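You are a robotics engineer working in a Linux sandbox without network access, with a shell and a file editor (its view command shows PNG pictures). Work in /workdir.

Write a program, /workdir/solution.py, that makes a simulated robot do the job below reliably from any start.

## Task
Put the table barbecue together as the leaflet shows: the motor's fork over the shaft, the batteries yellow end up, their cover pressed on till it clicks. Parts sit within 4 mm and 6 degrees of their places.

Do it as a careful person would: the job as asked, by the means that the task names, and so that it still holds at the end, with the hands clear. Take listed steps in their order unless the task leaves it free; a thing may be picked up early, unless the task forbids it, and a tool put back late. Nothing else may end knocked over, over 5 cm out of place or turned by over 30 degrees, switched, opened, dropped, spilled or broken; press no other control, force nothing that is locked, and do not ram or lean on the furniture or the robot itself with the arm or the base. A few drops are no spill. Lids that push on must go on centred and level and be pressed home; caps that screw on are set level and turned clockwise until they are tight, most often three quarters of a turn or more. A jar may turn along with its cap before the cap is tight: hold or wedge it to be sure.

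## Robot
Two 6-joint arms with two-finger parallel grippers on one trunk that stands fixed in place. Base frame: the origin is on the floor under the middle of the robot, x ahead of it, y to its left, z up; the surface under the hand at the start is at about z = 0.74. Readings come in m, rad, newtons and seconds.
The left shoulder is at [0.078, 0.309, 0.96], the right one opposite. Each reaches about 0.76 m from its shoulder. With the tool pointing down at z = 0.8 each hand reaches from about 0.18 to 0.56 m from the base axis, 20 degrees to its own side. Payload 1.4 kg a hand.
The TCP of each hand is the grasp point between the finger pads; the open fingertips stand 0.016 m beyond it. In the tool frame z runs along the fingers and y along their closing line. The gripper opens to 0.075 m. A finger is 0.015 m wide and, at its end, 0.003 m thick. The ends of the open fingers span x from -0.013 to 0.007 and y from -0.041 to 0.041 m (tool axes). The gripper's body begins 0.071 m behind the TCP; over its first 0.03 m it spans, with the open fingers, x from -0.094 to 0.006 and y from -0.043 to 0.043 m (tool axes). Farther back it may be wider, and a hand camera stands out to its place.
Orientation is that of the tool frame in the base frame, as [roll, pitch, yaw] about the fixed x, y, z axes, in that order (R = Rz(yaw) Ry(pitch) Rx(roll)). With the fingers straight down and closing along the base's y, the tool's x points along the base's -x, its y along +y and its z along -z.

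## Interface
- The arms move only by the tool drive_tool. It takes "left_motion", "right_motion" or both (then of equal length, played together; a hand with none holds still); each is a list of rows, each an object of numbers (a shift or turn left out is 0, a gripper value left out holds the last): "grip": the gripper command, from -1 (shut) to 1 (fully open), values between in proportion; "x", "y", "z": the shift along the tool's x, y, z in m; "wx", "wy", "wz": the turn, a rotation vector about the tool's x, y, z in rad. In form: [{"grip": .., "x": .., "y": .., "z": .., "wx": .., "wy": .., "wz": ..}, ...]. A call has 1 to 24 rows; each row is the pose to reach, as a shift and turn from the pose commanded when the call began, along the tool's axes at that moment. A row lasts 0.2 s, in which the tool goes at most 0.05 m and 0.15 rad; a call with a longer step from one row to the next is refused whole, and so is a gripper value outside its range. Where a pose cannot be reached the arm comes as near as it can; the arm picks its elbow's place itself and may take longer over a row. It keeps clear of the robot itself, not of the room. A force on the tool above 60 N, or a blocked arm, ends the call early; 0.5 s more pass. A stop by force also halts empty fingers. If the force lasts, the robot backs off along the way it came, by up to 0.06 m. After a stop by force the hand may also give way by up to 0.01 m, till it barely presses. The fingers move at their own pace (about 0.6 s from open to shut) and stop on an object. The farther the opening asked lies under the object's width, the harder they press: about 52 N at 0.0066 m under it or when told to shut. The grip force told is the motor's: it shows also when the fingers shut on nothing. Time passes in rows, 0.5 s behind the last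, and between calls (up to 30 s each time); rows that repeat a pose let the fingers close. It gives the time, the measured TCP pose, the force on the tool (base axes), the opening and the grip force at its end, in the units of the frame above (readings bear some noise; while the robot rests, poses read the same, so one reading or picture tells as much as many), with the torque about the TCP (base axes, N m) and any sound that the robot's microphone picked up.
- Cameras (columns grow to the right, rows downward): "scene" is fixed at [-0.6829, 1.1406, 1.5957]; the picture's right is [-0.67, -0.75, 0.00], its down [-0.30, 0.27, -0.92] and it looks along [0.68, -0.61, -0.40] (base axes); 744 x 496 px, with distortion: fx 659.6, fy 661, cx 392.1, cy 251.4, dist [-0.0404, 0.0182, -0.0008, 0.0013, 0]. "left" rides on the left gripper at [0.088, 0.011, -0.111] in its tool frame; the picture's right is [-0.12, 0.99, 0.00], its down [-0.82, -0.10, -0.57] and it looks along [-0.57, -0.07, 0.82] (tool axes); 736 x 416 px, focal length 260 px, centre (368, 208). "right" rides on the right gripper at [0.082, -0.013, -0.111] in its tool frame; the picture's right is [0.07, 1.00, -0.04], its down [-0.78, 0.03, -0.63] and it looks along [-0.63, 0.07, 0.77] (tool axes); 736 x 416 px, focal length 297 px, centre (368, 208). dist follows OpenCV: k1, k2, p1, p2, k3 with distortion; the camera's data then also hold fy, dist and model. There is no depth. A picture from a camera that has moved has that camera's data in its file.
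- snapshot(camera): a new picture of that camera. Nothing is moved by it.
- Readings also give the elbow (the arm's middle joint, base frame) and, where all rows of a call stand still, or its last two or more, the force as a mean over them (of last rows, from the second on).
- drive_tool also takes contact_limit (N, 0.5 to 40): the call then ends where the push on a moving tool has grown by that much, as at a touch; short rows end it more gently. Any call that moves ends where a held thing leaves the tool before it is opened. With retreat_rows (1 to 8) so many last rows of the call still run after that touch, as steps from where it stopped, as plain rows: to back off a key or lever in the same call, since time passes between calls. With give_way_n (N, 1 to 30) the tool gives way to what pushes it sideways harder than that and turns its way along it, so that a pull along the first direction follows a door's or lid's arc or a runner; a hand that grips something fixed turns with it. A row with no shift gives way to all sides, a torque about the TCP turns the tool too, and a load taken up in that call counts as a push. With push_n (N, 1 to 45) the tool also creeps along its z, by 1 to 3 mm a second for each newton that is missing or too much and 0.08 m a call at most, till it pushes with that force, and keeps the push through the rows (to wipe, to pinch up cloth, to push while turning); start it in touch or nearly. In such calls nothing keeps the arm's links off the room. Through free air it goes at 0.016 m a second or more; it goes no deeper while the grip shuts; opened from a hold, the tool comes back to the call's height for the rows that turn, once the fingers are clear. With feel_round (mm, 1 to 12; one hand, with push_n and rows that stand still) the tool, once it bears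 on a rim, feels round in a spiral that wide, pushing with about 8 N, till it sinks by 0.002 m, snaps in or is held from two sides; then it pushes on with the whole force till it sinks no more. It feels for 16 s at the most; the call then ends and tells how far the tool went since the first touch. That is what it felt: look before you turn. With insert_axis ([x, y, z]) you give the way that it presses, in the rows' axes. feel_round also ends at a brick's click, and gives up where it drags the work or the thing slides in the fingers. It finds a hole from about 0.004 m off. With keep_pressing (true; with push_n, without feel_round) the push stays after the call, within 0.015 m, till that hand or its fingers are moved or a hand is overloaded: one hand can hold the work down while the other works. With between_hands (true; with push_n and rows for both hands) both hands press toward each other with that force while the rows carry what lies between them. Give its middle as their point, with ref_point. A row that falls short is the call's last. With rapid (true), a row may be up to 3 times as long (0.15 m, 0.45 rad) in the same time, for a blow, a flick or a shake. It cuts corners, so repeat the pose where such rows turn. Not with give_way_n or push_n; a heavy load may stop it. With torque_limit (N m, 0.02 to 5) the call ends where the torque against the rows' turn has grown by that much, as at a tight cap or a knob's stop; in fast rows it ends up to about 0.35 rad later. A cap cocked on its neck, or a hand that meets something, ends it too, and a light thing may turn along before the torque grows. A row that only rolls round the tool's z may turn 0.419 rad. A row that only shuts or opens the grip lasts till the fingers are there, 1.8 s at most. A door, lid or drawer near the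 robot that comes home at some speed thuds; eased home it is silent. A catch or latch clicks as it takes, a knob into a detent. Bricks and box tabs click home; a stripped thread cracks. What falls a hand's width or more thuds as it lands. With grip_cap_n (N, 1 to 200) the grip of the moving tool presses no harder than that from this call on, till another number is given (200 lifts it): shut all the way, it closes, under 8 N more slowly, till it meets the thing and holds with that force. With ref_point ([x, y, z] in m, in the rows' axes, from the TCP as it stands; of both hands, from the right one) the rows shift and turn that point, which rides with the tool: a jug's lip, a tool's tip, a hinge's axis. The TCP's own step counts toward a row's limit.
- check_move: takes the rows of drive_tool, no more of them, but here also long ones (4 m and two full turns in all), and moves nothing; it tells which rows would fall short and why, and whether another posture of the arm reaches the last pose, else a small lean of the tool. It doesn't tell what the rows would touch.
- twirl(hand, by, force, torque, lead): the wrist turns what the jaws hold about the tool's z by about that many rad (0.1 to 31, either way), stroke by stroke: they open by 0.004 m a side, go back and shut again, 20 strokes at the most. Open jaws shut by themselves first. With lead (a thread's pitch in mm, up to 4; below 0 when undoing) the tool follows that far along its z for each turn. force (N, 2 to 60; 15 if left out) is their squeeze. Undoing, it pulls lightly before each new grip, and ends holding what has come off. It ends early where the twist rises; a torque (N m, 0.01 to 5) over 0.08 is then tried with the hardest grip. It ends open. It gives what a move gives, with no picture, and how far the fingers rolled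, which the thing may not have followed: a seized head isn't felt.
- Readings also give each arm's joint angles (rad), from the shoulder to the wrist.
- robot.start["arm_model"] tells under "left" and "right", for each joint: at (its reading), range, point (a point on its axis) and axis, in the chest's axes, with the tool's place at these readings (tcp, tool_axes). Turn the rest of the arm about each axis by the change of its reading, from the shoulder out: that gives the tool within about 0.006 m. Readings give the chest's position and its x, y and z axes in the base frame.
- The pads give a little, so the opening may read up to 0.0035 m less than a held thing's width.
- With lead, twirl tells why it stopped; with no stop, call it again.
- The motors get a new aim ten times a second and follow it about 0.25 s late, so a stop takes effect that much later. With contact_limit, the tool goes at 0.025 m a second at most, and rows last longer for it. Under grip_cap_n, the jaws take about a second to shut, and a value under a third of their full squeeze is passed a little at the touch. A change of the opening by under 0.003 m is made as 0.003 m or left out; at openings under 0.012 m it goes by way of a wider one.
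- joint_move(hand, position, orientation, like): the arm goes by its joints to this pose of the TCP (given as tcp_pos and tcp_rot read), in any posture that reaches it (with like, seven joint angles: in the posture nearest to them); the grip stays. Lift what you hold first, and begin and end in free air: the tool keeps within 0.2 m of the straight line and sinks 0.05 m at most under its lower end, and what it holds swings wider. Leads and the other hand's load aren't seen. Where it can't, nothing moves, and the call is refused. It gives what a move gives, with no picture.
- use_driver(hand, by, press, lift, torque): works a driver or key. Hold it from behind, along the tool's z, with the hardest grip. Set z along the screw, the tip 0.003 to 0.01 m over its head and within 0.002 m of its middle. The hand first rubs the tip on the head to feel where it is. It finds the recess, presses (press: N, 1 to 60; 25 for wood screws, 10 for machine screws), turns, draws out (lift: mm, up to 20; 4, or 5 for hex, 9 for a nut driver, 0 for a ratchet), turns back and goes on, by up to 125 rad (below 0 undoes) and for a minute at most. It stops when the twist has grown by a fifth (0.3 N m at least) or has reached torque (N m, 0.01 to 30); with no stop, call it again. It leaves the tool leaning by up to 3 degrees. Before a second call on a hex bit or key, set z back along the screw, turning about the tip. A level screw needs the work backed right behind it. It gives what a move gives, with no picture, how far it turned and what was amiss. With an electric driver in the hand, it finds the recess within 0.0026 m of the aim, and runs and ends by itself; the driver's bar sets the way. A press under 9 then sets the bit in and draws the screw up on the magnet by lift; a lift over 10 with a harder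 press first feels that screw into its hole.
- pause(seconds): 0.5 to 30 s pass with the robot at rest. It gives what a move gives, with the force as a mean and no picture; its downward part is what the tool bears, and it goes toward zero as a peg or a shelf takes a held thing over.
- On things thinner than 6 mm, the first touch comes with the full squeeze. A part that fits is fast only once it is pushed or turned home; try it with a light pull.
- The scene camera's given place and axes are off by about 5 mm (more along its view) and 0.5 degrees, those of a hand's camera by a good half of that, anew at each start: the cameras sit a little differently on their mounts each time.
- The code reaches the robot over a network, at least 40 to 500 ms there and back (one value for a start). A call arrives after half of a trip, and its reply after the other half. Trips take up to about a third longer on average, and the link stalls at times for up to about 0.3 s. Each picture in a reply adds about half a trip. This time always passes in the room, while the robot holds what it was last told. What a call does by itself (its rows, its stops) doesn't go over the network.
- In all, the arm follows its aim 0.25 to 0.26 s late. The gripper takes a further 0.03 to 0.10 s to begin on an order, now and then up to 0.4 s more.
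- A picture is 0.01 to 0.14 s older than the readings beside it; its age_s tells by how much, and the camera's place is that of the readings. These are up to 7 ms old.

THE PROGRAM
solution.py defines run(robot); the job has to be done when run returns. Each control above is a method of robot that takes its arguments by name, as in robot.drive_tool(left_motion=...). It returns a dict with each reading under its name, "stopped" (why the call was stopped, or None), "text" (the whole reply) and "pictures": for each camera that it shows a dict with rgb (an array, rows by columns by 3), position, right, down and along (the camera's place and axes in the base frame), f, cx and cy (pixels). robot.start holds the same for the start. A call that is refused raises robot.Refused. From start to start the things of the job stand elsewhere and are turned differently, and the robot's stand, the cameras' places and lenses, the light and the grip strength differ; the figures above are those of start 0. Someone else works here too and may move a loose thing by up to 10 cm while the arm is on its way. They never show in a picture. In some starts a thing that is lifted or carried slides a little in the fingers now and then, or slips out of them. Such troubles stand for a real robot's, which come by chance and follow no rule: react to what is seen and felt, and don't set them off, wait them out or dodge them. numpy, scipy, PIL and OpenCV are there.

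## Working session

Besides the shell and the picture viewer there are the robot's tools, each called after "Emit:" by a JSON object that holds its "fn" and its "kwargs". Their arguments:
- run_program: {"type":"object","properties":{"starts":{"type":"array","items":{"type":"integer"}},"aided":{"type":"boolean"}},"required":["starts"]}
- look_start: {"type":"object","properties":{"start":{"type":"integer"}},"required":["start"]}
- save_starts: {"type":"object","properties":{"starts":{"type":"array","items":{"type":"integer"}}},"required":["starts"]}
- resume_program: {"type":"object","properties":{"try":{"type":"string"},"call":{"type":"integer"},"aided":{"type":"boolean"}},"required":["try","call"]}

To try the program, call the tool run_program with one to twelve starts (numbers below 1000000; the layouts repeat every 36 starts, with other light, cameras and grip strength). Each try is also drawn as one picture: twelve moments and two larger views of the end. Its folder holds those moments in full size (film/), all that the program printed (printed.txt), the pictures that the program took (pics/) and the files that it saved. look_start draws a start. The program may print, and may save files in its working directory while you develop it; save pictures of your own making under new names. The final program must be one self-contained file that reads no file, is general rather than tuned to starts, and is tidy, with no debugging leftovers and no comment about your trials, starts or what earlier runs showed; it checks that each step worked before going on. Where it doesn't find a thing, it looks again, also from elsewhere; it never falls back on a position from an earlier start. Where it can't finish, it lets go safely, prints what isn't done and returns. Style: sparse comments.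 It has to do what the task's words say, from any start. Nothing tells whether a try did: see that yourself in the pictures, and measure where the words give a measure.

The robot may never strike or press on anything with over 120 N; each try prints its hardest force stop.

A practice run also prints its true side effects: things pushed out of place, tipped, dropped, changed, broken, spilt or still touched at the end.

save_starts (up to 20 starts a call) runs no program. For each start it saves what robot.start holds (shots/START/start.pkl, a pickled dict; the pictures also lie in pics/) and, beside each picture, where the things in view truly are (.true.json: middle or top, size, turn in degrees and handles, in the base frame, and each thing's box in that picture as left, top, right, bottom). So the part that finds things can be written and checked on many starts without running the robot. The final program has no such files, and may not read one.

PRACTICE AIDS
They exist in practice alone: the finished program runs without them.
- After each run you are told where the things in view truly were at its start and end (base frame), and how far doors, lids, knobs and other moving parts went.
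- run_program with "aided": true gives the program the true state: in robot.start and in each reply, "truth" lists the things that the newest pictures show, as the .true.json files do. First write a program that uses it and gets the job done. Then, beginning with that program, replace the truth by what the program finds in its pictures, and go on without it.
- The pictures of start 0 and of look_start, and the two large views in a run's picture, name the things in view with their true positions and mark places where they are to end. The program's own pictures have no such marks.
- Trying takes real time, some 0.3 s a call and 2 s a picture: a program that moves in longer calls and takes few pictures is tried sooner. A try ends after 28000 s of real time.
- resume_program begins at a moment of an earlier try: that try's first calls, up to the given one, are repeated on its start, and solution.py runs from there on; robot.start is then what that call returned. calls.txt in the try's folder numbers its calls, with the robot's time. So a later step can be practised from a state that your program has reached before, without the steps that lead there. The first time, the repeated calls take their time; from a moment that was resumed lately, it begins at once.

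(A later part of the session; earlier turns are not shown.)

```bash
cd /workdir && cat src/g_plan.py
```

```text
from f_find import *  # build: drop


# ---------------------------------------------------------------- planning

REGRIP_COST, DRAG_COST, PULL_COST, HOPELESS_COST = 2.5, 2.0, 4.6, 9.0


class Planner(Finder):
    """Chooses grips, places to set parts down, and where the trough has to stand."""

    def grips(self, kind):
        holds = kind.holds
        return pose(holds.axes, holds.points * self.scale - PAD * holds.axes[..., 2])

    def opening(self, kind, hold):
        width = kind.holds.widths[hold] * self.scale
        return np.clip(WIDEST, width + 0.009, width + 2 * kind.play)

    def lift(self, thing):
        """How far a part has to be raised to come free."""
        kind = thing.kind
        return 0.008 + (kind.entry if thing.rides_on(self.trough) or thing.fallen else kind.lift)

    def seat_on_trough(self, step):
        _, place, yaw = STEPS[step]
        return pose(rz(yaw * DEG), np.multiply(place, MM * self.scale))

    def riders(self):
        """The trough and all that is on it."""
        return [thing for thing in self.things if thing.rides_on(self.trough)]

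    # grips

    def strain(self, arm, tools, rise, rough=False):
        """What it costs to come near the arm's limits at the poses and `rise` above them."""
        solve = arm.joints_for if rough else arm.solve
        spare = np.minimum(solve(tools)[1], solve(shift(z=rise) @ tools)[1]) - 0.03 * rough
        return np.where(spare > 0.025, 8 * (0.25 - spare).clip(0), np.inf)

    def pick_costs(self, arm, thing, at=None, ignore=()):
        """For each hold, the cost of taking the thing by it, and the best of its like turns."""
        kind, real = thing.kind, at is None
        tools = (thing.at if real else at) @ kind.turns[:, None] @ self.grips(kind)
        distinct, first, back = np.unique(tools.reshape(-1, 16).round(5) + 0, True, True, axis=0)
        distinct = distinct.reshape(-1, 4, 4)
        lift = self.lift(thing) if real else 0.018
        costs = self.strain(arm, distinct, lift)
        for tool in thing.tried * real:
            costs += 2 * np.exp(-norm(twist_between(tool, distinct) * np.repeat([50, 4], 3), axis=1) ** 2)
        openings = self.opening(kind, first % tools.shape[1])
        for opening in np.unique(openings[np.isfinite(costs)]):
            some = np.isfinite(costs) & (openings == opening)
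            there = distinct[some]
            ends = np.array([there, there @ shift(z=-0.04), shift(z=lift) @ there])
            gaps = self.clearance(arm, arm.solve(ends)[0], opening,
                                  ignore=ignore if real else [thing]).min(0)
            costs[some] += np.where(gaps > 0.002, 100 * (0.004 - gaps).clip(0), np.inf)
        costs = costs[back].reshape(tools.shape[:2]) + kind.turn_costs[:, None]
        return costs.min(0), costs.argmin(0)

    def room_costs(self, arm, step):
        """For each hold, the cost of its own, and none but if the hand has room at the seat."""
        kind, size = STEPS[step][0], pose(np.eye(3) * self.scale)
        bodies = [self.trough.body] + [(STEPS[k][0].shape, self.trough.at @ self.seat_on_trough(k) @ size)
                                       for k in range(step)]
        tools = self.trough.at @ self.seat_on_trough(step) @ self.grips(kind)
        costs = kind.holds.costs.copy()
        for width in np.unique(kind.holds.widths):
            some, balls = kind.holds.widths == width, arm.hand_balls(width * self.scale + 0.004)
            radii = balls[:, 3] + 0.005 * (balls[:, 3] > 0.008)
            gaps = self.gap(apply(tools[some], balls[:, :3]), radii, bodies)
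            costs[some] += np.where(gaps > -0.003, 500 * (0.001 - gaps).clip(0), np.inf)
        return costs

    def seat_costs(self, arm, step):
        kind = STEPS[step][0]
        tools = self.trough.at @ self.seat_on_trough(step) @ self.grips(kind)
        costs = self.room_costs(arm, step) + self.strain(arm, tools, kind.entry + 0.02)
        some = np.isfinite(costs)
        if some.any():
            gaps = self.clearance(arm, arm.solve(tools[some])[0], 0.03,
                                  ignore=self.riders() + [self.parts[step]])
            costs[some] += np.where(gaps > 0.008, 0, np.inf)
        return costs

    def plan_direct(self, step):
        """The cheapest arm, hold and like turn that bring a step's part to its seat in one go."""
        plans = []
        for arm in self.arms:
            costs, turns = self.pick_costs(arm, self.parts[step])
            costs += self.seat_costs(arm, step)
            plans.append((costs.min(), arm, costs.argmin(), turns[costs.argmin()]))
        return min(plans, key=lambda plan: plan[0])

    # the table from above

    def free_map(self, bodies, above=0.0):
        """Each cell's distance from the bodies' parts that stand higher than `above`."""
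        free = np.ones(MAP_SIZE, np.uint8)
        for shape, placement in bodies:
            for hull in shape.hulls:
                corners = apply(placement, hull)
                if corners[:, 2].max() > self.level + above:
                    patch(free, corners, 0)
        return cv2.distanceTransform(free, cv2.DIST_L2, 5).clip(0, 100) * CELL

    def mark_table(self):
        """The table is trusted only as far as things stand on it."""
        area = np.zeros(MAP_SIZE, np.uint8)
        patch(area, np.concatenate([apply(thing.body[1], thing.kind.shape.corners)
                                    for thing in self.things if thing.parent is self.table]), 1)
        self.inland = cv2.distanceTransform(area, cv2.DIST_L2, 5) * CELL

    def free_spots(self, thing, lie, keep_off=()):
        """Poses on the table where the thing has room, and a cost for tight ones."""
        period = thing.kind.period if abs(lie[2, 2]) > 0.9 else 2 * np.pi
        x, y, yaw = combinations(np.arange(0.2, 0.72, 0.025), np.arange(-0.75, 0.5, 0.025),
                                 np.arange(0, period - DEG, 30 * DEG))
        spots = pose(rz(yaw), np.c_[x, y, 0 * x + self.level])
        bodies = [t.body for t in self.things if t is not thing] + list(keep_off)
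        outline = footprint(apply(lie, thing.kind.shape.probes) * self.scale)
        room = least_on(self.free_map(bodies), spots, outline)
        good = (room > 0.018) & (least_on(self.inland, spots, outline) > 0.003)
        return spots[good] @ self.lying(lie), 40 * (0.045 - room[good]).clip(0)

    def stopovers(self, thing, picks, seats, keep_off):
        """Batches of spots to set a part down at, with their costs: first those from which it may
        go straight on, and for a fallen part then roomy ones, to turn it over in."""
        kind, grips = thing.kind, self.grips(thing.kind)
        spots, crowded = self.free_spots(thing, kind.lies[0], keep_off)

        def cheapest(arm, costs):
            holds = [k for k in np.lexsort((costs, ~kind.holds.usual)) if np.isfinite(costs[k])][:40]
            turns = kind.turns[kind.turn_costs == 0]
            tools = (turns[::len(turns) // 6 or 1, None] @ grips[holds]).reshape(-1, 4, 4)
            return (self.strain(arm, spots[:, None] @ tools, 0.02, rough=True)
                    + np.resize(costs[holds], len(tools))).min(1, initial=np.inf)

        rough = (np.minimum(*map(cheapest, self.arms, picks + kind.holds.costs))
                 + np.minimum(*map(cheapest, self.arms, seats))
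                 + crowded + norm(spots[:, :3, 3] - thing.at[:3, 3], axis=1))
        order = np.argsort(rough)[:min(60, np.isfinite(rough).sum())]
        for first in range(0, len(order), 10):
            yield [(spots[k], crowded[k]) for k in order[first:first + 10]]
        roomy = []
        for lie, arm in product(kind.lies * int(thing.fallen), self.arms):
            spots, crowded = self.free_spots(thing, lie, keep_off)
            order = np.argsort(crowded + 5 * np.abs(norm((spots[:, :3, 3] - arm.foot)[:, :2], axis=1) - 0.36)
                               + np.abs(spots[:, 1, 3]))
            firsts = np.unique(spots[order, :3, :3].round(3) + 0, True, axis=0)[1]
            roomy += [(spots[k], crowded[k]) for k in order[firsts]]
        if roomy:
            yield roomy

    def plan_shift(self, step, keep_off=()):
        """Where to set a step's part down on the cheapest way to its seat: arm, hold, turn, spot."""
        thing, kind = self.parts[step], STEPS[step][0]
        picks, likes = np.swapaxes([self.pick_costs(arm, thing) for arm in self.arms], 0, 1)
        seats = np.array([kind.holds.costs if keep_off else self.seat_costs(arm, step) for arm in self.arms])
        for batch in self.stopovers(thing, picks, seats, keep_off):
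            spots, crowded = zip(*batch)
            there, turns = np.moveaxis([[self.pick_costs(arm, thing, spot) for arm in self.arms]
                                        for spot in spots], 2, 0)
            to_go = seats
            for _ in range(1 + 3 * thing.fallen):
                onward = (there + to_go).min((1, 2)) + crowded + REGRIP_COST
                costs = there + kind.holds.costs + onward[:, None, None]
                to_go = np.minimum(seats, costs.min(0))
            if np.isfinite(costs + picks).any():
                best = spot, side, hold = np.unravel_index((costs + picks).argmin(), costs.shape)
                return self.arms[side], hold, int(likes[side, hold]), spots[spot] @ kind.turns[int(turns[best])]
        return None

    def plan_press(self, step):
        """An arm, and where its fingertips go on the top of a seated part, in the trough's axes."""
        heading, pitch = combinations(np.arange(0, 360, 15) * DEG, np.arange(0, 25, 5) * DEG)
        touches = (self.seat_on_trough(step) @ shift(z=STEPS[step][0].shape.high[2] * self.scale)
                   @ pose(rz(heading) @ ry(-pitch) @ DOWN) @ shift(z=-0.015))
        tools, plans = self.trough.at @ touches, []
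        for arm in self.arms:
            gaps = self.clearance(arm, arm.solve(tools)[0], 0.024, ignore=[self.parts[step]])
            costs = (self.strain(arm, tools, 0.03) + 8 * pitch + np.abs(np.sin(heading))
                     + np.where(gaps > 0.002, 0, np.inf))
            plans.append((costs.min(), arm, touches[costs.argmin()]))
        return min(plans, key=lambda plan: plan[0])

    def plan_pull(self, thing):
        """How to draw a far part nearer under a fingertip: the arm, its pose and the way."""
        corners = apply(thing.body[1], thing.kind.shape.corners)
        top = np.r_[apply(thing.body[1], thing.kind.shape.middle)[:2], corners[:, 2].max()]
        arm = min(self.arms, key=lambda one: norm(top - one.foot))
        if thing.parent is not self.table or norm(top - arm.foot) < 0.66:
            return None
        radial = np.arctan2(*(top - arm.foot)[1::-1])
        heading, pitch, roll = combinations(radial + np.arange(-30, 31, 10) * DEG,
                                            np.arange(40, 86, 5) * DEG, np.arange(-90, 91, 30) * DEG)
        axes = (rz(heading) @ ry(-pitch) @ DOWN @ rz(roll))[roll != 0]
        tips = (finger_sections()[0] * MM + [0, WIDEST / 2, 0])
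        tips = np.r_[tips, tips * [1, -1, 1]] @ axes.mT
        lowest = tips[np.arange(len(tips)), tips[..., 2].argmin(1)]
        tools = pose(axes, top + 0.004 * rz(radial)[:, 0] - lowest)

        def costs(tools):
            gaps = self.clearance(arm, arm.solve(tools)[0], WIDEST, ignore=[thing])
            return self.strain(arm, tools, 0.015) + np.where(gaps > 0.008, 0, np.inf)

        first = costs(tools) + 4 * tools[:, 2, 2]
        room = self.free_map([t.body for t in self.things if t is not thing])
        outline, plans = footprint(corners - top), []
        for angle, length in product(radial + np.arange(-60, 61, 20) * DEG, (0.03, 0.06, 0.09)):
            way = -length * rz(angle)[:, 0]
            gaps = least_on(room, pose(position=np.linspace(top, top + way, 8)), outline)
            if gaps.min() > min(0.02, gaps[0] - 0.003):
                both_ends = first + costs(shift(*way) @ tools)
                taking = self.pick_costs(arm, thing, shift(*way) @ thing.at)[0] + thing.kind.holds.costs
                cost = both_ends.min() + min(taking.min(), HOPELESS_COST) + 10 * norm(top + way - arm.foot)
                plans.append((cost, arm, tools[both_ends.argmin()], way))
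        plans = [plan for plan in plans if np.isfinite(plan[0])]
        return min(plans, key=lambda plan: plan[0])[1:] if plans else None

    # the trough's place

    def stand_costs(self, stands, steps, rough):
        """For each pose of the trough, what the steps would cost. The first has to be possible."""
        total = np.zeros(len(stands))
        for step, holds in steps:
            kind, alive = STEPS[step][0], np.isfinite(total)
            best = np.full(alive.sum(), np.inf if step == steps[0][0] else HOPELESS_COST)
            for arm, costs in zip(self.arms, holds):
                for hold in np.nonzero(np.isfinite(costs) & kind.holds.usual)[0]:
                    open_to = best > costs[hold]
                    if open_to.any():
                        tools = stands[alive][open_to] @ (self.seat_on_trough(step) @ self.grips(kind)[hold])
                        cost = costs[hold] + self.strain(arm, tools, kind.entry + 0.025, rough)
                        rear = apply(tools, [arm.mount[:3, 3], (-0.08, 0, -0.08)])
                        cost[rear[..., 0].min(1) < 0.19] = np.inf
                        best[open_to] = np.minimum(best[open_to], cost)
            total[alive] += best
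            total[total > total.min() + 16] = np.inf
        return total

    def rehearse(self, stand, steps):
        """What the steps would cost with the trough at one pose, minding all that is in the way."""
        before, total = [(thing.parent, thing.local) for thing in self.things], 0
        self.trough.local = inv(self.table.at) @ stand
        for step in steps:
            thing = self.parts[step]
            picks = np.array([self.pick_costs(arm, thing)[0] for arm in self.arms])
            seats = np.array([self.seat_costs(arm, step) for arm in self.arms])
            regrip = REGRIP_COST if thing.parent is self.table else np.inf
            total += min((picks + seats).min(), min(picks.min() + regrip, 2 * HOPELESS_COST)
                         + min(seats.min(), 2 * HOPELESS_COST)) * (1 + (step == steps[0]))
            thing.parent, thing.local = self.trough, self.seat_on_trough(step)
        for thing, (parent, local) in zip(self.things, before):
            thing.parent, thing.local = parent, local
        return total

    def plan_drag(self, steps):
        """The trough's way to the best place for the steps, and the small parts that bar it."""
        here, riders = self.trough.at, self.riders()
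        grid = [here[0, 3] + np.arange(-30, 8) * 0.018, here[1, 3] + np.arange(-14, 15) * 0.018,
                yaw_of(here) + np.arange(-20, 21) * 9 * DEG]
        x, y, yaw = combinations(*grid)
        number = np.arange(len(x)).reshape([len(g) for g in grid])
        stands, start = pose(rz(yaw), np.c_[x, y, 0 * x + here[2, 3]]), number[30, 14, 20]

        outline = footprint(np.concatenate([apply(inv(here) @ t.body[1], t.kind.shape.probes)
                                            for t in riders] + [TROUGH_FLOOR * self.scale]))
        tiers = np.array([0, 0.036, 0.053, 0.075])
        tier = np.searchsorted(tiers, outline[:, 2] - 0.005).clip(1) - 1
        near = np.nonzero((least_on(self.inland, stands, outline[tier == 0]) > 0.012)
                          | (norm(stands[:, :3, 3] - here[:3, 3], axis=1) < 0.04)
                          & (np.abs(yaw - yaw[start]) < 10 * DEG))[0]

        def gaps(things, tiers):
            least, bodies = np.zeros(len(stands)), [thing.body for thing in things]
            least[near] = np.min([least_on(self.free_map(bodies, above), stands[near], outline[tier == k])
                                  for k, above in enumerate(tiers)], 0)
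            return least

        rest = [t for t in self.things if t not in riders and t.rides_on(self.table)]
        small = [t for t in rest if t.kind in (MOTOR, BATTERY, COVER)]
        groups = [[t for t in rest if t not in small]] + [[t] for t in small]
        passing = np.array([gaps(group, tiers) for group in groups])
        beside = np.array([gaps([t for t in group if t in self.parts], 0 * tiers) for group in groups])
        crowded = 60 * (0.03 - beside).clip(0) + 4 * (beside < 0.005)
        crowded[0] /= 4

        moves = np.array([m for m in product((-1, 0, 1), repeat=3) if any(m)])
        inner = np.intersect1d(number[1:-1, 1:-1, 1:-1], near)
        tails = np.repeat(inner, len(moves))
        heads = tails + np.tile(moves @ number.strides // number.itemsize, len(inner))
        lengths = np.tile(norm(moves * [0.018, 0.018, 0.025], axis=1), len(inner))
        ways = []
        for stays in product((True, False), repeat=len(small)):
            stays = np.array([True, *stays])
            gap = passing[stays].min(0)
            free = gap[heads] > min(0.009, gap[start] - 0.002)
            weights = lengths * (2 + 500 * (0.025 - gap[heads]).clip(0))
            graph = csr_matrix((weights[free], (tails[free], heads[free])), (len(x), len(x)))
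            cost, before = dijkstra(graph, indices=start, return_predecessors=True)
            cost += DRAG_COST * (cost > 0) + REGRIP_COST * (~stays).sum() + crowded[stays].sum(0)
            ways.append((cost, before, [t for t, stay in zip(small, stays[1:]) if not stay]))

        holds = []
        for step in steps:
            regrip = REGRIP_COST if self.parts[step].parent is self.table else np.inf
            holds.append((step, [self.room_costs(arm, step) + np.minimum(
                self.pick_costs(arm, self.parts[step], ignore=riders)[0], regrip) for arm in self.arms]))
        way = np.min([cost for cost, _, _ in ways], 0)
        goals = np.nonzero(np.isfinite(way))[0]
        for rough in (True, False):
            total = way[goals] + self.stand_costs(stands[goals], holds, rough)
            goals = goals[np.argsort(total)[:min(200, np.isfinite(total).sum())]]
        trials = [start]
        for goal in goals:
            apart = norm(twist_between(stands[goal], stands[trials]) * np.repeat([1, 0.12], 3), axis=1)
            if len(trials) < 10 and apart.min() > 0.005 * len(trials):
                trials.append(goal)
        path = [min(trials, key=lambda goal: way[goal] + self.rehearse(stands[goal], steps))]
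        _, before, barring = min(ways, key=lambda one: one[0][path[0]])
        while path[-1] != start:
            path.append(before[path[-1]])
        corners = np.c_[x, y, yaw][path[::-1]]
        corners[1:-1] = (corners[:-2] + 2 * corners[1:-1] + corners[2:]) / 4
        return pose(rz(corners[:, 2]), np.insert(corners[:, :2], 2, here[2, 3], 1)), barring

    def plan_trough_grip(self, path):
        """The arm and hold that take the trough farthest along its way."""
        grips, riders, plans = self.grips(TROUGH), self.riders(), []
        for arm in self.arms:
            costs = self.pick_costs(arm, self.trough)[0] + TROUGH.holds.costs
            for hold in np.nonzero(np.isfinite(costs))[0]:
                angles, spare = arm.solve(path @ grips[hold])
                free = (spare > 0.025) & (self.clearance(arm, angles, 0.02, ignore=riders) > 0.012)
                reach = np.cumprod(free).sum()
                while 1 < reach < len(path) and spare[reach - 1] < 0.12:
                    reach -= 1
                cost = costs[hold] + 4 * (0.25 - spare[reach - 1]).clip(0)
                plans.append((cost - 0.6 * reach - 3 * (reach == len(path)), arm, hold, reach))
        plans = [plan for plan in plans if plan[3] > 1]
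        return min(plans, key=lambda plan: plan[0])[1:] if plans else None
```

```bash
cd /workdir && cat src/i_job.py
```

```text
from g_plan import *  # build: drop


# ---------------------------------------------------------------- handling the parts

CREEP = sigmas(0.4, 0.1, 0.4, 0.15, 0.8, 0.15)
OFFSETS = np.transpose(combinations(*[np.arange(-3.2, 3.3, 0.4) * MM] * 2))
PATIENCE = 45


class Handler(Planner):
    """Takes, carries, drags and seats things, and checks each move."""

    def base(self, step):
        return self.all(MOTOR)[0] if STEPS[step][0] in (BATTERY, COVER) else self.trough

    def seat(self, step):
        base, seat = self.base(step), self.seat_on_trough(step)
        if base is not self.trough:
            seat = inv(self.seat_on_trough(self.parts.index(base))) @ seat
        return base.at @ seat

    def off_seat(self, step):
        off = twist_between(np.eye(4), inv(self.seat(step)) @ self.parts[step].at)
        return off * [1, 1, 1, STEPS[step][0] not in (SHAFT, SPIT), 1, STEPS[step][0] is not BATTERY]

    def in_seat(self, step):
        off = self.off_seat(step)
        return bool(norm(off[:3]) < 0.004 and norm(off[3:]) < 6 * DEG)

    def approach(self, arm, thing, grip, opening, short=0):
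        """Brings the jaws to a pose on the thing, looking on the way."""
        planned = thing.at @ grip
        thing.tried.append(planned)
        self.park(self.other(arm))
        self.hover(arm, planned)
        for back in (0.03, short):
            view = self.look(arm)
            if not self.track(view, thing):
                raise Lost(thing)
            self.mind_twins([view], thing)
            change = twist_between(planned, thing.at @ grip)
            if norm(change[:3]) > 0.012 or norm(change[3:]) > 8 * DEG:
                thing.tried.pop()
                raise Trouble(f"the {thing.kind.name} has moved")
            if back > short:
                arm.jaws(opening)
            arm.trim()
            arm.move(self.stand_off(arm, thing.at @ grip, back, opening), 0.008)

    def grasp(self, arm, thing, hold):
        kind = thing.kind
        self.approach(arm, thing, self.grips(kind)[hold], self.opening(kind, hold))
        arm.jaws(0)
        print('  width', arm.width, 'miss', arm.miss / sigmas(1, 1, 1, 1, 1, 1))  # dev
        if not -0.0035 < arm.width - kind.holds.widths[hold] * self.scale < 0.002 or arm.width < 0.001:
            arm.jaws(self.opening(kind, hold))
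            arm.move(self.stand_off(arm, arm.at, 0.03, arm.width))
            raise Trouble(f"the {kind.name} was not gripped well")

    def take(self, arm, thing, hold, like):
        kind, grip = thing.kind, self.grips(thing.kind)[hold]
        note(f'{kind.name.split()[-1]}:{arm.side[0]}{hold}@{kind.holds.rows[hold, 4]:.0f}')  # dev
        thing.local = thing.local @ kind.turns[like]
        self.grasp(arm, thing, hold)
        offset = twist_between(np.eye(4), inv(arm.at) @ thing.at @ grip)
        print('  offset', offset / sigmas(1, 1, 1, 1, 1, 1))  # dev
        centred = nudged(np.eye(4), offset * [1, 0, 1, 0, 1, 0])
        lift = self.lift(thing)
        thing.origins.append((thing.parent, thing.local))
        thing.attach(arm, arm.at @ centred @ inv(grip), sigmas(1.2, 0.6, 1.2, 0.8, 1.2, 0.8))
        arm.hold(thing)
        self.track(self.look(arm), thing)
        arm.move(shift(z=lift) @ arm.aim, 0.008)
        if arm.miss[2] < -0.003:
            arm.trim()
            arm.move(arm.aim, 0.004)

    def preview(self, arm, tool):
        """Looks at the trough from where a load that hides it is going to be held."""
        self.park(self.other(arm))
        self.travel(arm, self.within_reach(arm, shift(z=0.08) @ tool), 0.065)
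        if not self.track(self.look(arm), self.trough):
            raise Lost(self.trough)

    def watch(self, arm, base=None):
        """Looks at how the load sits in the hand, and at what it is to go on."""
        view = self.look(arm)
        arm.held.loosen(CREEP)
        if base is not None and not self.track(view, base):
            base = self.trough if base.rides_on(self.trough) else base
            fit = self.fit(view, base)
            if fit.length > 150 and fit.score < base.kind.plain:
                raise Lost(base)
        self.track(view, arm.held)

    def lower(self, arm, place, start, end=-0.001):
        """Lets the load down over a place until it bears; tells how high over it that is."""
        lag = 0
        for height in np.r_[np.arange(start - 0.002, end + 0.001, -0.004), end]:
            arm.move(shift(z=height) @ place @ inv(arm.held.local), 0.003)
            print('  down', round(height / MM), arm.miss / sigmas(1, 1, 1, 1, 1, 1), arm.force)  # dev
            if arm.miss[2] > np.clip(lag + 0.0018, 0.0028, 0.006):
                break
            lag = arm.miss[2]
        return arm.held.at[2, 3] - place[2, 3]

    def insert(self, arm, base, seat, entry):
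        """Lets the load into a seat on `base`. Where it lands on the rim, it is lifted and tried
        at the likeliest spot that is left."""
        thing, rim = arm.held, entry * self.scale
        stretch = np.maximum(thing.kind.slack / 0.0018, 1)
        chances = np.exp(-0.5 * (norm(OFFSETS, axis=1) / 0.0013) ** 2)

        def tool(aside, height):
            return self.within_reach(arm, base.at @ seat @ shift(*aside, height) @ inv(thing.local))

        def off():
            return twist_between(np.eye(4), inv(base.at @ seat) @ thing.at)

        self.travel(arm, tool((0, 0), rim + 0.02))
        for attempt in range(16):
            aside = OFFSETS[chances.argmax()] * stretch
            for height in (0.012, 0.007, 0.003)[attempt > 0:]:
                if attempt % 2 == 0 and height > 0.003:
                    self.watch(arm, base)
                if attempt == 0 or height == 0.003:
                    arm.trim()
                arm.move(tool(aside, rim + height), 0.004)
                print('  over', aside / MM, off() / sigmas(1, 1, 1, 1, 1, 1), 'miss', arm.miss / sigmas(1, 1, 1, 1, 1, 1), arm.force)  # dev
            chances *= 1 - 0.8 * np.exp(-0.5 * (norm(OFFSETS - off()[:2] / stretch, axis=1) / 0.0006) ** 2)
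            height = self.lower(arm, base.at @ seat @ shift(*aside), rim)
            deep = 0.003 if thing.kind is SHAFT else 0.01
            near_enough = np.clip(entry - deep, 0.004, 0.004 + 0.006 * (attempt > 1))
            if height < near_enough:
                self.watch(arm, base)
                print('  lowered', (off() / sigmas(1, 1, 1, 1, 1, 1)).round(1))  # dev
                if off()[2] < near_enough and norm(off()[3:]) < 4 * DEG:
                    return
            note('x')  # dev
            rim = max(rim, min(height, entry * self.scale + 0.004))
            arm.move(tool(aside, rim + 0.012), 0.008)
        raise Trouble(f"the {thing.kind.name} does not go into its seat")

    def centre(self, arm, step):
        """Shifts a load that has much play in its seat to the middle of it."""
        for _ in range(3):
            if norm(self.off_seat(step)[:2]) < 0.001:
                break
            note('c')  # dev
            arm.move(self.seat(step) @ shift(z=0.006) @ inv(arm.held.local), 0.003)
            arm.trim()
            self.lower(arm, self.seat(step), 0.005, 0)
            self.watch(arm, self.base(step))
            print('  centred', self.off_seat(step) / sigmas(1, 1, 1, 1, 1, 1))  # dev

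    def release(self, arm, thing, parent, place, deviations):
        """Opens the jaws a little and draws them away. The thing rests level with the place."""
        arm.held, thing.fallen = None, parent is self.table and place[2, 2] < 0.9
        thing.attach(parent, nudged(place, twist_between(place, thing.at) * (PUSHED > 0)), deviations)
        arm.jaws(arm.width + 0.008)
        self.withdraw(arm)

    def withdraw(self, arm):
        tool = arm.at
        arm.move(self.within_reach(arm, shift(z=0.028) @ tool), 0.008)
        self.hover(arm, tool)

    def suppose_seated(self, step):
        thing, slack = self.parts[step], self.parts[step].kind.slack
        off = self.off_seat(step)[:2].clip(-slack / 2, slack / 2)
        thing.attach(self.base(step), self.seat(step) @ shift(*off),
                     sigmas(*(0.6 * slack / MM), 0.5, 0.4, 0.3, 0.6))

    def looks_seated(self, views, step):
        """Whether the pictures show a part in its seat; None if they cannot show it."""
        self.suppose_seated(step)
        for view in views:
            self.track(view, self.base(step))
        self.mind_jolt(views, self.parts[step])
        seen = [self.observe(view, self.parts[step]) for view in views]
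        print('  end', self.parts[step].kind.name, seen, (self.off_seat(step) / sigmas(1, 1, 1, 1, 1, 1)).round(1))  # dev
        if any(one is not None for one in seen):
            return any(seen) and self.in_seat(step)

    def check(self, views, step):
        """Makes sure that a part is in its seat; in doubt, by closer looks from two sides."""
        thing = self.parts[step]
        if self.looks_seated(views, step) is False:
            note('?')  # dev
            views = self.look_at(apply(thing.body[1], thing.kind.shape.middle), 0.2)
            if self.looks_seated(views, step) is False:
                self.done.discard(step)
                thing.fallen = True
                raise Lost(thing)

    def put(self, arm, step):
        thing, base = self.parts[step], self.base(step)
        self.insert(arm, base, inv(base.at) @ self.seat(step), thing.kind.entry)
        if thing.kind is GRATE:
            self.centre(arm, step)
        self.done.add(step)
        self.latched |= thing.kind is COVER and arm.clicked
        self.release(arm, thing, base, self.seat(step), JOLTED)
        self.check([self.look(arm)], step)
        thing.tried.clear()

    def put_back(self, arm):
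        parent, local = arm.held.origins[-1]
        note('back')  # dev
        if parent is self.table:
            return self.set_down(arm, parent.at @ local)
        kind = arm.held.kind
        self.insert(arm, parent, local, kind.entry if parent.rides_on(self.trough) else kind.lift)
        self.release(arm, arm.held, parent, parent.at @ local, JOLTED)

    def set_down(self, arm, spot):
        thing = arm.held
        self.travel(arm, self.within_reach(arm, shift(z=0.018) @ spot @ inv(thing.local)))
        self.watch(arm)
        arm.trim()
        self.lower(arm, spot, 0.012)
        self.release(arm, thing, self.table, spot, STANDING)
        if self.track(self.look(arm), thing) is False:
            raise Lost(thing)

    def press(self, step):
        """Presses on a seated part with the fingertips, ever harder, till it clicks."""
        cost, arm, touch = self.plan_press(step)
        self.presses += 1
        if not np.isfinite(cost):
            raise Trouble("no hand can press on the cover")
        self.approach(arm, self.trough, touch, 0.024, 0.008)
        start, arm.clicked = arm.at, False
        for force in (6, 14, 22, 28, 34, 40, 45, 45):
            arm.push(force)
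            print('  press', force, twist_between(start, arm.at) / sigmas(1, 1, 1, 1, 1, 1), arm.force, tru('cover', 'trough'))  # dev
            if arm.clicked or start[2, 3] - arm.at[2, 3] > 0.02:
                break
        self.latched, self.shaken = arm.clicked, True
        note(f'press{force}{"!" if arm.clicked else "?"}')  # dev
        arm.move(start, 0.003)
        self.withdraw(arm)
        self.check([self.look(arm)], step)

    def pull(self, thing):
        """Slides a part into reach under a fingertip, and tells whether there was a way to."""
        plan = self.plan_pull(thing)
        if plan is None:
            return False
        arm, tool, way = plan
        note(f'pull{thing.kind.name}{arm.joints_for(tool)[0].round(1)}{way.round(3)}')  # dev
        touch = inv(thing.at) @ tool
        self.approach(arm, thing, inv(thing.at) @ shift(z=0.008) @ tool, WIDEST)
        arm.trim()
        pressed = shift(z=-0.004) @ thing.at @ touch
        arm.move(pressed, 0.003)
        print('  pressed', arm.miss / sigmas(1, 1, 1, 1, 1, 1), arm.force)  # dev
        thing.attach(self.table, shift(*way) @ thing.at, STANDING + PUSHED * [0.7, 0.7, 0, 0, 0, 3])
        arm.move(shift(*way) @ pressed, 0.005)
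        print('  pulled', arm.miss / sigmas(1, 1, 1, 1, 1, 1), arm.force)  # dev
        self.withdraw(arm)
        view = self.look(arm)
        self.mind_slide(view, thing, -way, 60)
        if not self.track(view, thing):
            raise Lost(thing)
        return True

    def drag(self, path):
        plan = self.plan_trough_grip(path)
        if plan is None:
            raise Trouble("no hand can move the trough")
        arm, hold, reach = plan
        note(f'drag:{arm.side[0]}{reach}/{len(path)}>{yaw_of(path[-1]) / DEG:.0f}')  # dev
        self.grasp(arm, self.trough, hold)
        offset, self.shaken = inv(self.trough.at) @ arm.at, bool(self.done)
        self.trough.attach(arm, self.trough.at, STANDING)
        try:
            arm.follow(arm.solve(path[:reach] @ offset)[0], pace=0.2)
            self.trough.tried.clear()
            arm.move(arm.at, 0.004)
        finally:
            self.release(arm, self.trough, self.table, path[reach - 1], STANDING + PUSHED / 2)
        if not self.track(self.look(arm), self.trough):
            raise Lost(self.trough)


# ---------------------------------------------------------------- the job

COVERED_BY = {GRATE: SPIT, REST: SPIT, SHAFT: MOTOR, MOTOR: BATTERY, BATTERY: COVER, SPIT: GUARD}
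COVER_STEP = [kind for kind, _, _ in STEPS].index(COVER)


class Job(Handler):
    def __init__(self, robot):
        super().__init__(robot)
        self.done, self.missing, self.errands = set(), [], []
        self.docked = self.shaken = self.latched = False
        self.presses = self.recentrings = 0

    def take_stock(self):
        self.survey()
        self.trough, self.parts = self.all(TROUGH)[0], []
        for kind, _, _ in STEPS:
            self.parts.append(next(thing for thing in self.all(kind) if thing not in self.parts))
        self.mark_table()

    def carry(self, arm, step, hold, like, errand):
        """Takes up a part. What is to be done with it is tried in turn till the hand is free."""
        self.errands = [errand, self.put_back, self.put_back]
        self.done.discard(step)
        self.take(arm, self.parts[step], hold, like)

    def move_aside(self, step, keep_off=()):
        plan = self.plan_shift(step, keep_off)
        if plan is not None:
            arm, hold, like, spot = plan
            note('aside')  # dev
            self.carry(arm, step, hold, like, partial(self.set_down, spot=spot))
        return plan is not None

    def bring_trough(self, step):
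        """Works toward a place for the trough where the hands reach all its seats, and tells
        whether there was anything to do."""
        path, barring = self.plan_drag([k for k in range(step, len(STEPS) if step else 1)
                                        if k not in self.done])
        if barring:
            swept = [(TROUGH.shape, stand @ pose(np.eye(3) * self.scale)) for stand in path]
            if not self.move_aside(self.parts.index(barring[0]), swept):
                raise Trouble(f"the {barring[0].kind.name} is in the trough's way")
        elif len(path) > 1:
            self.drag(path)
        else:
            self.docked = step > 0
        return bool(barring) or len(path) > 1

    def review(self):
        """Checks the parts that are in place and can still be reached."""
        views = self.look_at(apply(self.trough.body[1], TROUGH.shape.middle), 0.26)
        if not sum(bool(self.track(view, self.trough)) for view in views):
            raise Lost(self.trough)
        placed = [STEPS[step][0] for step in self.done]
        for step in sorted(self.done):
            if COVERED_BY.get(STEPS[step][0]) not in placed:
                self.check(views, step)
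        if SPIT not in placed and norm(self.off_seat(0)[:2]) > 0.0018 and self.recentrings < 3:
            self.recentrings += 1
            self.done.discard(0)
        self.shaken = False

    def advance(self, step):
        """Does the next thing that a step needs."""
        thing = self.parts[step]
        easiest = min(self.seat_costs(arm, step).min() for arm in self.arms)
        if (step and not self.docked or easiest > HOPELESS_COST) and self.bring_trough(step):
            return
        if self.shaken:
            return self.review()
        taking = min((self.pick_costs(arm, thing)[0] + thing.kind.holds.costs).min() for arm in self.arms)
        if taking > PULL_COST + 2 * len(thing.tried) and self.pull(thing):
            return
        cost, arm, hold, like = self.plan_direct(step)
        print(' cost', round(cost, 1), round(easiest, 1))  # dev
        regrip = REGRIP_COST + RESCUE * thing.fallen if thing.parent is self.table else 2 * HOPELESS_COST
        if cost > easiest + regrip and self.move_aside(step):
            return
        if not np.isfinite(cost):
            if self.bring_trough(step):
                return
            raise Trouble(f"no hand can bring the {thing.kind.name} to its seat")
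        if thing.kind is GRATE and not thing.rides_on(self.trough):
            self.preview(arm, self.seat(step) @ self.grips(GRATE)[hold])
        self.carry(arm, step, hold, like, partial(self.put, step=step))

    def recover(self, thing):
        """Finds a thing again. It may have gone with what it rests on, or fallen."""
        base = thing.parent
        if isinstance(base, Thing) and not thing.fallen:
            views = self.look_at(apply(base.body[1], base.kind.shape.middle), 0.32)
            if not sum(bool(self.track(view, base)) for view in views):
                return self.recover(base)
            if False not in [self.track(view, thing) for view in views]:
                return
            thing.fallen = True
        steps = [step for step, part in enumerate(self.parts) if part.rides_on(thing) and thing.fallen]
        self.done -= set(steps)
        likely = [thing.at] + [self.seat(step) for step in steps[:1]]
        self.search(thing, likely + [parent.at @ local for parent, local in thing.origins[-1:]])
        if steps and self.in_seat(steps[0]):
            self.suppose_seated(steps[0])
            self.done, thing.fallen = self.done | set(steps), False
        self.shaken |= bool(self.done) and (bool(steps) or thing is self.trough)
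        self.docked &= thing is not self.trough

    def act(self):
        """Does the one thing that is most urgent, and tells whether there was any."""
        busy = [arm for arm in self.arms if arm.held]
        if self.missing:
            self.recover(self.missing[-1])
            self.missing.pop()
        elif busy:
            self.errands[0](busy[0])
        elif COVER_STEP in self.done and not self.latched and self.presses < 3:
            self.press(COVER_STEP)
        elif len(self.done) < len(STEPS):
            self.advance(min(set(range(len(STEPS))) - self.done))
        else:
            return False
        return True

    def take_in(self, trouble):
        """Takes note of what has gone wrong."""
        note(f'[{trouble} #{len(LOG)}]')  # dev
        if not isinstance(trouble, Lost):
            self.errands = self.errands[1:] or [self.let_go]
            return
        thing = trouble.thing
        if thing.parent in self.arms:
            thing.parent.held, thing.fallen = None, True
            thing.attach(self.table, shift(z=self.level - thing.at[2, 3]) @ thing.at, JOLTED)
        self.missing.append(thing)

    def let_go(self, arm):
        """Sets the load down at the nearest free spot of the table that the hand can reach."""
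        spots = np.concatenate([self.free_spots(arm.held, lie)[0] for lie in arm.held.kind.lies])
        costs = (self.strain(arm, spots @ inv(arm.held.local), 0.02)
                 + 10 * norm(twist_between(arm.held.at, spots) * np.repeat([1, 0.1], 3), axis=1))
        if not np.isfinite(costs).any():
            raise Trouble(f"there is no place for the {arm.held.kind.name}")
        self.set_down(arm, spots[costs.argmin()])

    def work(self):
        self.take_stock()
        most, idle = 0, 0
        while idle < PATIENCE:
            try:
                if not self.act():
                    return
            except Trouble as trouble:
                self.take_in(trouble)
                idle += 2
            most, idle = max(most, len(self.done)), 0 if len(self.done) > most else idle + 1
        raise Trouble("the job makes no headway")

    def wind_up(self):
        """Frees the hands, draws them back, and says what is left undone."""
        for arm in self.arms:
            for chore in [self.let_go] * bool(arm.held) + [self.park]:
                try:
                    chore(arm)
                except Trouble as trouble:
                    print(f"While clearing up: {trouble}.")
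        left = [kind.name for step, (kind, _, _) in enumerate(STEPS) if step not in self.done]
        left += ["the cover's click"] * (not self.latched)
        print(f"Not done: {', '.join(left)}." if left else "The barbecue is put together.")


def run(robot):
    job = Job(robot)
    try:
        job.work()
    except Trouble as trouble:
        print(f"Stopped: {trouble}.")
    job.wind_up()
```

```bash
cd /workdir && cat dev/hook.py dev/r0.py dev/build.py dev/o.sh dev/ed.py && ls dev && ls runs | tail -15
```

```text
# ---- dev hooks: logging
import pickle, time, traceback, builtins
np.set_printoptions(precision=2,suppress=True,linewidth=200)
LOG=[]; FITS=[]; OUT=[]; T0=time.time()
def print(*a,**k): OUT.append(' '.join(str(x) for x in a))
def say(*a): print(*a); builtins.print(*a)
NOTES=[]
def note(a):
    print('NOTE',a,len(LOG))
    if len(a)<3 or a not in NOTES[-1:]: NOTES.append(a)
class Tap:
    def __init__(s,r): s.r=r; s.start=r.start; s.Refused=r.Refused; LOG.append(('start',{},s.slim(r.start))); s.clock=0
    def slim(s,r):
        r=dict(r); r['pictures']={c:{**p,'rgb':cv2.imencode('.png',p['rgb'])[1]} for c,p in r.get('pictures',{}).items()}; return r
    def __getattr__(s,n):
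        def f(**k):
            try: r=getattr(s.r,n)(**k)
            except s.r.Refused as e: print('   REFUSED',n,e); LOG.append((n,k,{'refused':str(e)})); raise
            LOG.append((n,k,s.slim(r))); s.clock=r.get('clock',s.clock)
            odd={a:b for a,b in r.items() if not a.startswith(('left_','right_','chest','left joints','right joints')) and a not in('text','pictures','clock','truth','taken','stopped','stops so far')}
            if odd or r['stopped']: print('   !!',len(LOG)-1,n,str(odd or r['stopped'])[:260])
            return r
        return f
_fit=Room.fit
def fit(s,view,thing,*a,**k):
    t=time.time(); F=_fit(s,view,thing,*a,**k); d=twist_between(thing.at,F.at)/sigmas(1,1,1,1,1,1)
    sl,no=s.expect(view,thing)
    FITS.append(dict(pic=view.id,kind=thing.kind.name,camera=view.camera,guess=thing.at,at=F.at,scale=s.scale,score=F.score,length=F.length,spread=sl@s.belief.spread@sl.T+no,others=[(o.kind.name,o.at) for o in s.things if o is not thing]))
    print(f'     fit {len(FITS)-1} pic {view.id} {thing.kind.name} {F.score:.2f}/{F.length:.0f} d',d.round(1),f'scale {s.scale:.4f}')
    return F
Room.fit=fit
MASKS={}
def tight(s,arm,g,path):
    G=s.clearance(arm,path,arm.width,s.load_of(arm)); G0=s.clearance(arm,path,arm.width); A=s.gap_between_arms(arm,path)-.02; k=np.minimum(G,A).argmin()
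    c,r,tool=arm.balls(path[k],arm.width)
    if arm.held: l=apply(tool,s.load_of(arm)); c=np.r_[c,l]; r=np.r_[r,0*l[:,0]]
    w=min([(s.gap(c,r,[t.body]),t.kind.name) for t in s.things if t is not arm.held]+[(s.gap(c,r,[(TRUNK,np.eye(4))]),'trunk')])
    print(f'  TIGHT {g:.2f} at {k}/{len(path)} all {G[k]*1000:.0f} noload {G0[k]*1000:.0f} arms {A[k]*1000:.0f} {w[1]} {w[0]*1000:.0f}',path[0],path[-1])
Room.tight=tight
_look=Room.look
def look(s,arm=None):
    v=_look(s,arm); v.id=len(LOG)-1; MASKS[v.id]=np.packbits(v.clear); return v
Room.look=look
def finish():
    import re
    say(re.sub(r'(spit:[lr]\d+@-?\d+ ){6}','SP ',' '.join(NOTES)).replace(' is not where it should be',' LOST').replace('[the ','[')[:900],f'{time.time()-T0:.0f}s')
    open('out.txt','w').write('\n'.join(OUT)); pickle.dump(dict(log=LOG,fits=FITS,masks=MASKS),open('log.pkl','wb')); pickle.dump(STATES,open('states.pkl','wb'))
import io,zlib,glob
STATES={}
def dump_state(job):
    G={id(v):k for k,v in globals().items() if isinstance(v,(Kind,Shape)) or isinstance(v,type) and v.__module__==Job.__module__}
    G.update({id(k):f'LEAFLETS[{i}]' for i,k in enumerate(LEAFLETS)})
    class P(pickle.Pickler):
        def persistent_id(s,o): return 'robot' if o is job.robot else 'none' if isinstance(o,View) else G.get(id(o))
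    b=io.BytesIO(); P(b).dump(job); STATES[len(LOG)-1]=zlib.compress(b.getvalue(),1); print('STATE',len(LOG)-1)
def load_state(robot,run,call):
    class U(pickle.Unpickler):
        def persistent_load(s,k): return robot if k=='robot' else None if k=='none' else eval(k)
    return U(io.BytesIO(zlib.decompress(pickle.load(open(f'/workdir/runs/{run}/states.pkl','rb'))[call]))).load()
def dumping(cls,name):
    f=getattr(cls,name)
    def g(s,*a,**k):
        if isinstance(s.robot,Tap): dump_state(s)
        return f(s,*a,**k)
    setattr(cls,name,g)
dumping(Job,'act')
def tru(*names):
    r=[r for _,_,r in LOG if r.get('truth')]
    return ' | '.join(f"{x['name'].split()[-1]} {x['centre']} {x['yaw']:.0f} t{x.get('tilt')}" for x in (r[-1]['truth'] if r else []) if x['name'].split()[-1] in names)
def truths():
    T={}
    for _,_,r in LOG:
        t=r.get('truth') or []
        if isinstance(t,dict): t=t['things']
        N={}
        for a in t: N.setdefault(a['name'].split()[-1],{})[tuple(a['centre'])]=a
        for n,v in N.items():
            if len(v)>=len(T.get(n,[])): T[n]=list(v.values())
    return T
def from_truth(job,T,wide=sigmas(3,3,.3,.15,.15,2)):
    s=T['trough'][0]['size'][0]/.312; z=T['trough'][0]['foot_top_z'][0]+.002
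    job.belief.scale=s; job.table.local[2,3]=z
    P=lambda t,dy=0:pose(rz((t['yaw']+dy)*DEG),(*t['centre'][:2],z))
    job.add(TROUGH,P(T['trough'][0])@shift(-.025*s,-.0225*s),wide)
    for n,k in dict(grate=GRATE,battery=BATTERY,cover=COVER,guard=GUARD).items():
        for t in T.get(n,[]): job.add(k,P(t),wide)
    job.add(MOTOR,P(T['motor'][0])@shift(.0055*s),wide)
    for n,k,dy in (('rest',REST_RACK,0),('shaft',CRADLE,0),('spit',SPIT_RACK,90)):
        M=P(T[n][0],dy); M[:2,3]=np.mean([t['centre'][:2] for t in T[n]],0); M=M@shift(-STOCK[k][0][1][0]*MM*s)
        job.add(k,M,wide)
    if 'leaflet' in T: job.add(LEAFLETS[9],T['leaflet'],wide)
def assign(job):
    job.trough=job.all(TROUGH)[0]; job.parts=[]
    for kind,*_ in STEPS: job.parts.append([t for t in job.all(kind) if t not in job.parts][0])
    job.mark_table()
_run=run
def run(robot):
    try: _run(Tap(robot)); NOTES.append(OUT[-1])
    except Exception: say(traceback.format_exc()[-700:])
    finish()
# build.py [dev files...]: concatenates src/ (and the dev hooks named) into solution.py
import sys,glob,re
out=''
for f in sorted(glob.glob('/workdir/src/*.py')):
    out+=''.join(l for l in open(f) if '# build: drop' not in l and (len(sys.argv)>1 or '# dev' not in l))
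for f in sys.argv[1:]:
    out+='\n\n'+(f+'\n' if '=' in f else open(f'/workdir/dev/{f}.py').read())
open('/workdir/solution.py','w').write(re.sub(r'\n{4,}','\n\n\n',out))
compile(out,'solution.py','exec'); print(len(out.splitlines()),'lines')
#!/bin/bash
# o.sh RUN pattern before after: log excerpt, with runs of like fits folded
grep -m1 -B${3:-20} -A${4:-3} -- "$2" /workdir/runs/$1/out.txt | awk '/^ +fit/{k=$4 $5 $6; sub(/[0-9.]+\/[0-9]+$/,"",k); sub(/ scale.*/,""); gsub(/ +/," "); if(k==last){pp=p;p=$0;next} if(pp)print pp; if(p)print p; pp="";p=$0;last=k;next} {if(/slide/){p="";pp=""} if(pp)print pp; if(p)print p; p="";pp="";last=""; gsub(/ +/," "); print substr($0,1,130)}'
def sub(f,*pairs):
    f='/workdir/'+f; s=open(f).read()
    for a,b in zip(pairs[::2],pairs[1::2]):
        if isinstance(a,tuple):
            assert s.count(a[0])==1,(a[0],s.count(a[0])); i=s.index(a[0]); j=s.index(a[1],i+1) if a[1] else len(s); s=s[:i]+b+s[j:]
        else:
            assert s.count(a)==1,(a,s.count(a)); s=s.replace(a,b)
    open(f,'w').write(s)
ba.pkl
ba.py
ba0.py
ba2.py
ba3.py
bt.py
build.py
crop.py
e1.py
e2.py
e3.py
ed.py
endoff.py
fitg.py
ft.py
hook.py
kin.py
kin20.pkl
lay.py
leaf.pkl
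leaf.py
lv.py
md.py
mock.py
mont.py
mv.py
o.sh
old
params.json
pm.py
r0.py
r1.py
r2.py
r3.py
r4.py
refine.py
rel.py
replay.py
sf.py
stiff.py
t1.py
t2.py
tr.py
truth.py
v.py
vz.py
xlib.py
021_start27
022_start1
022_start18
022_start27
022_start6
023_start39
023_start42
023_start44
023_start45
023_start46
023_start47
023_start48
023_start49
023_start54
023_start55
```

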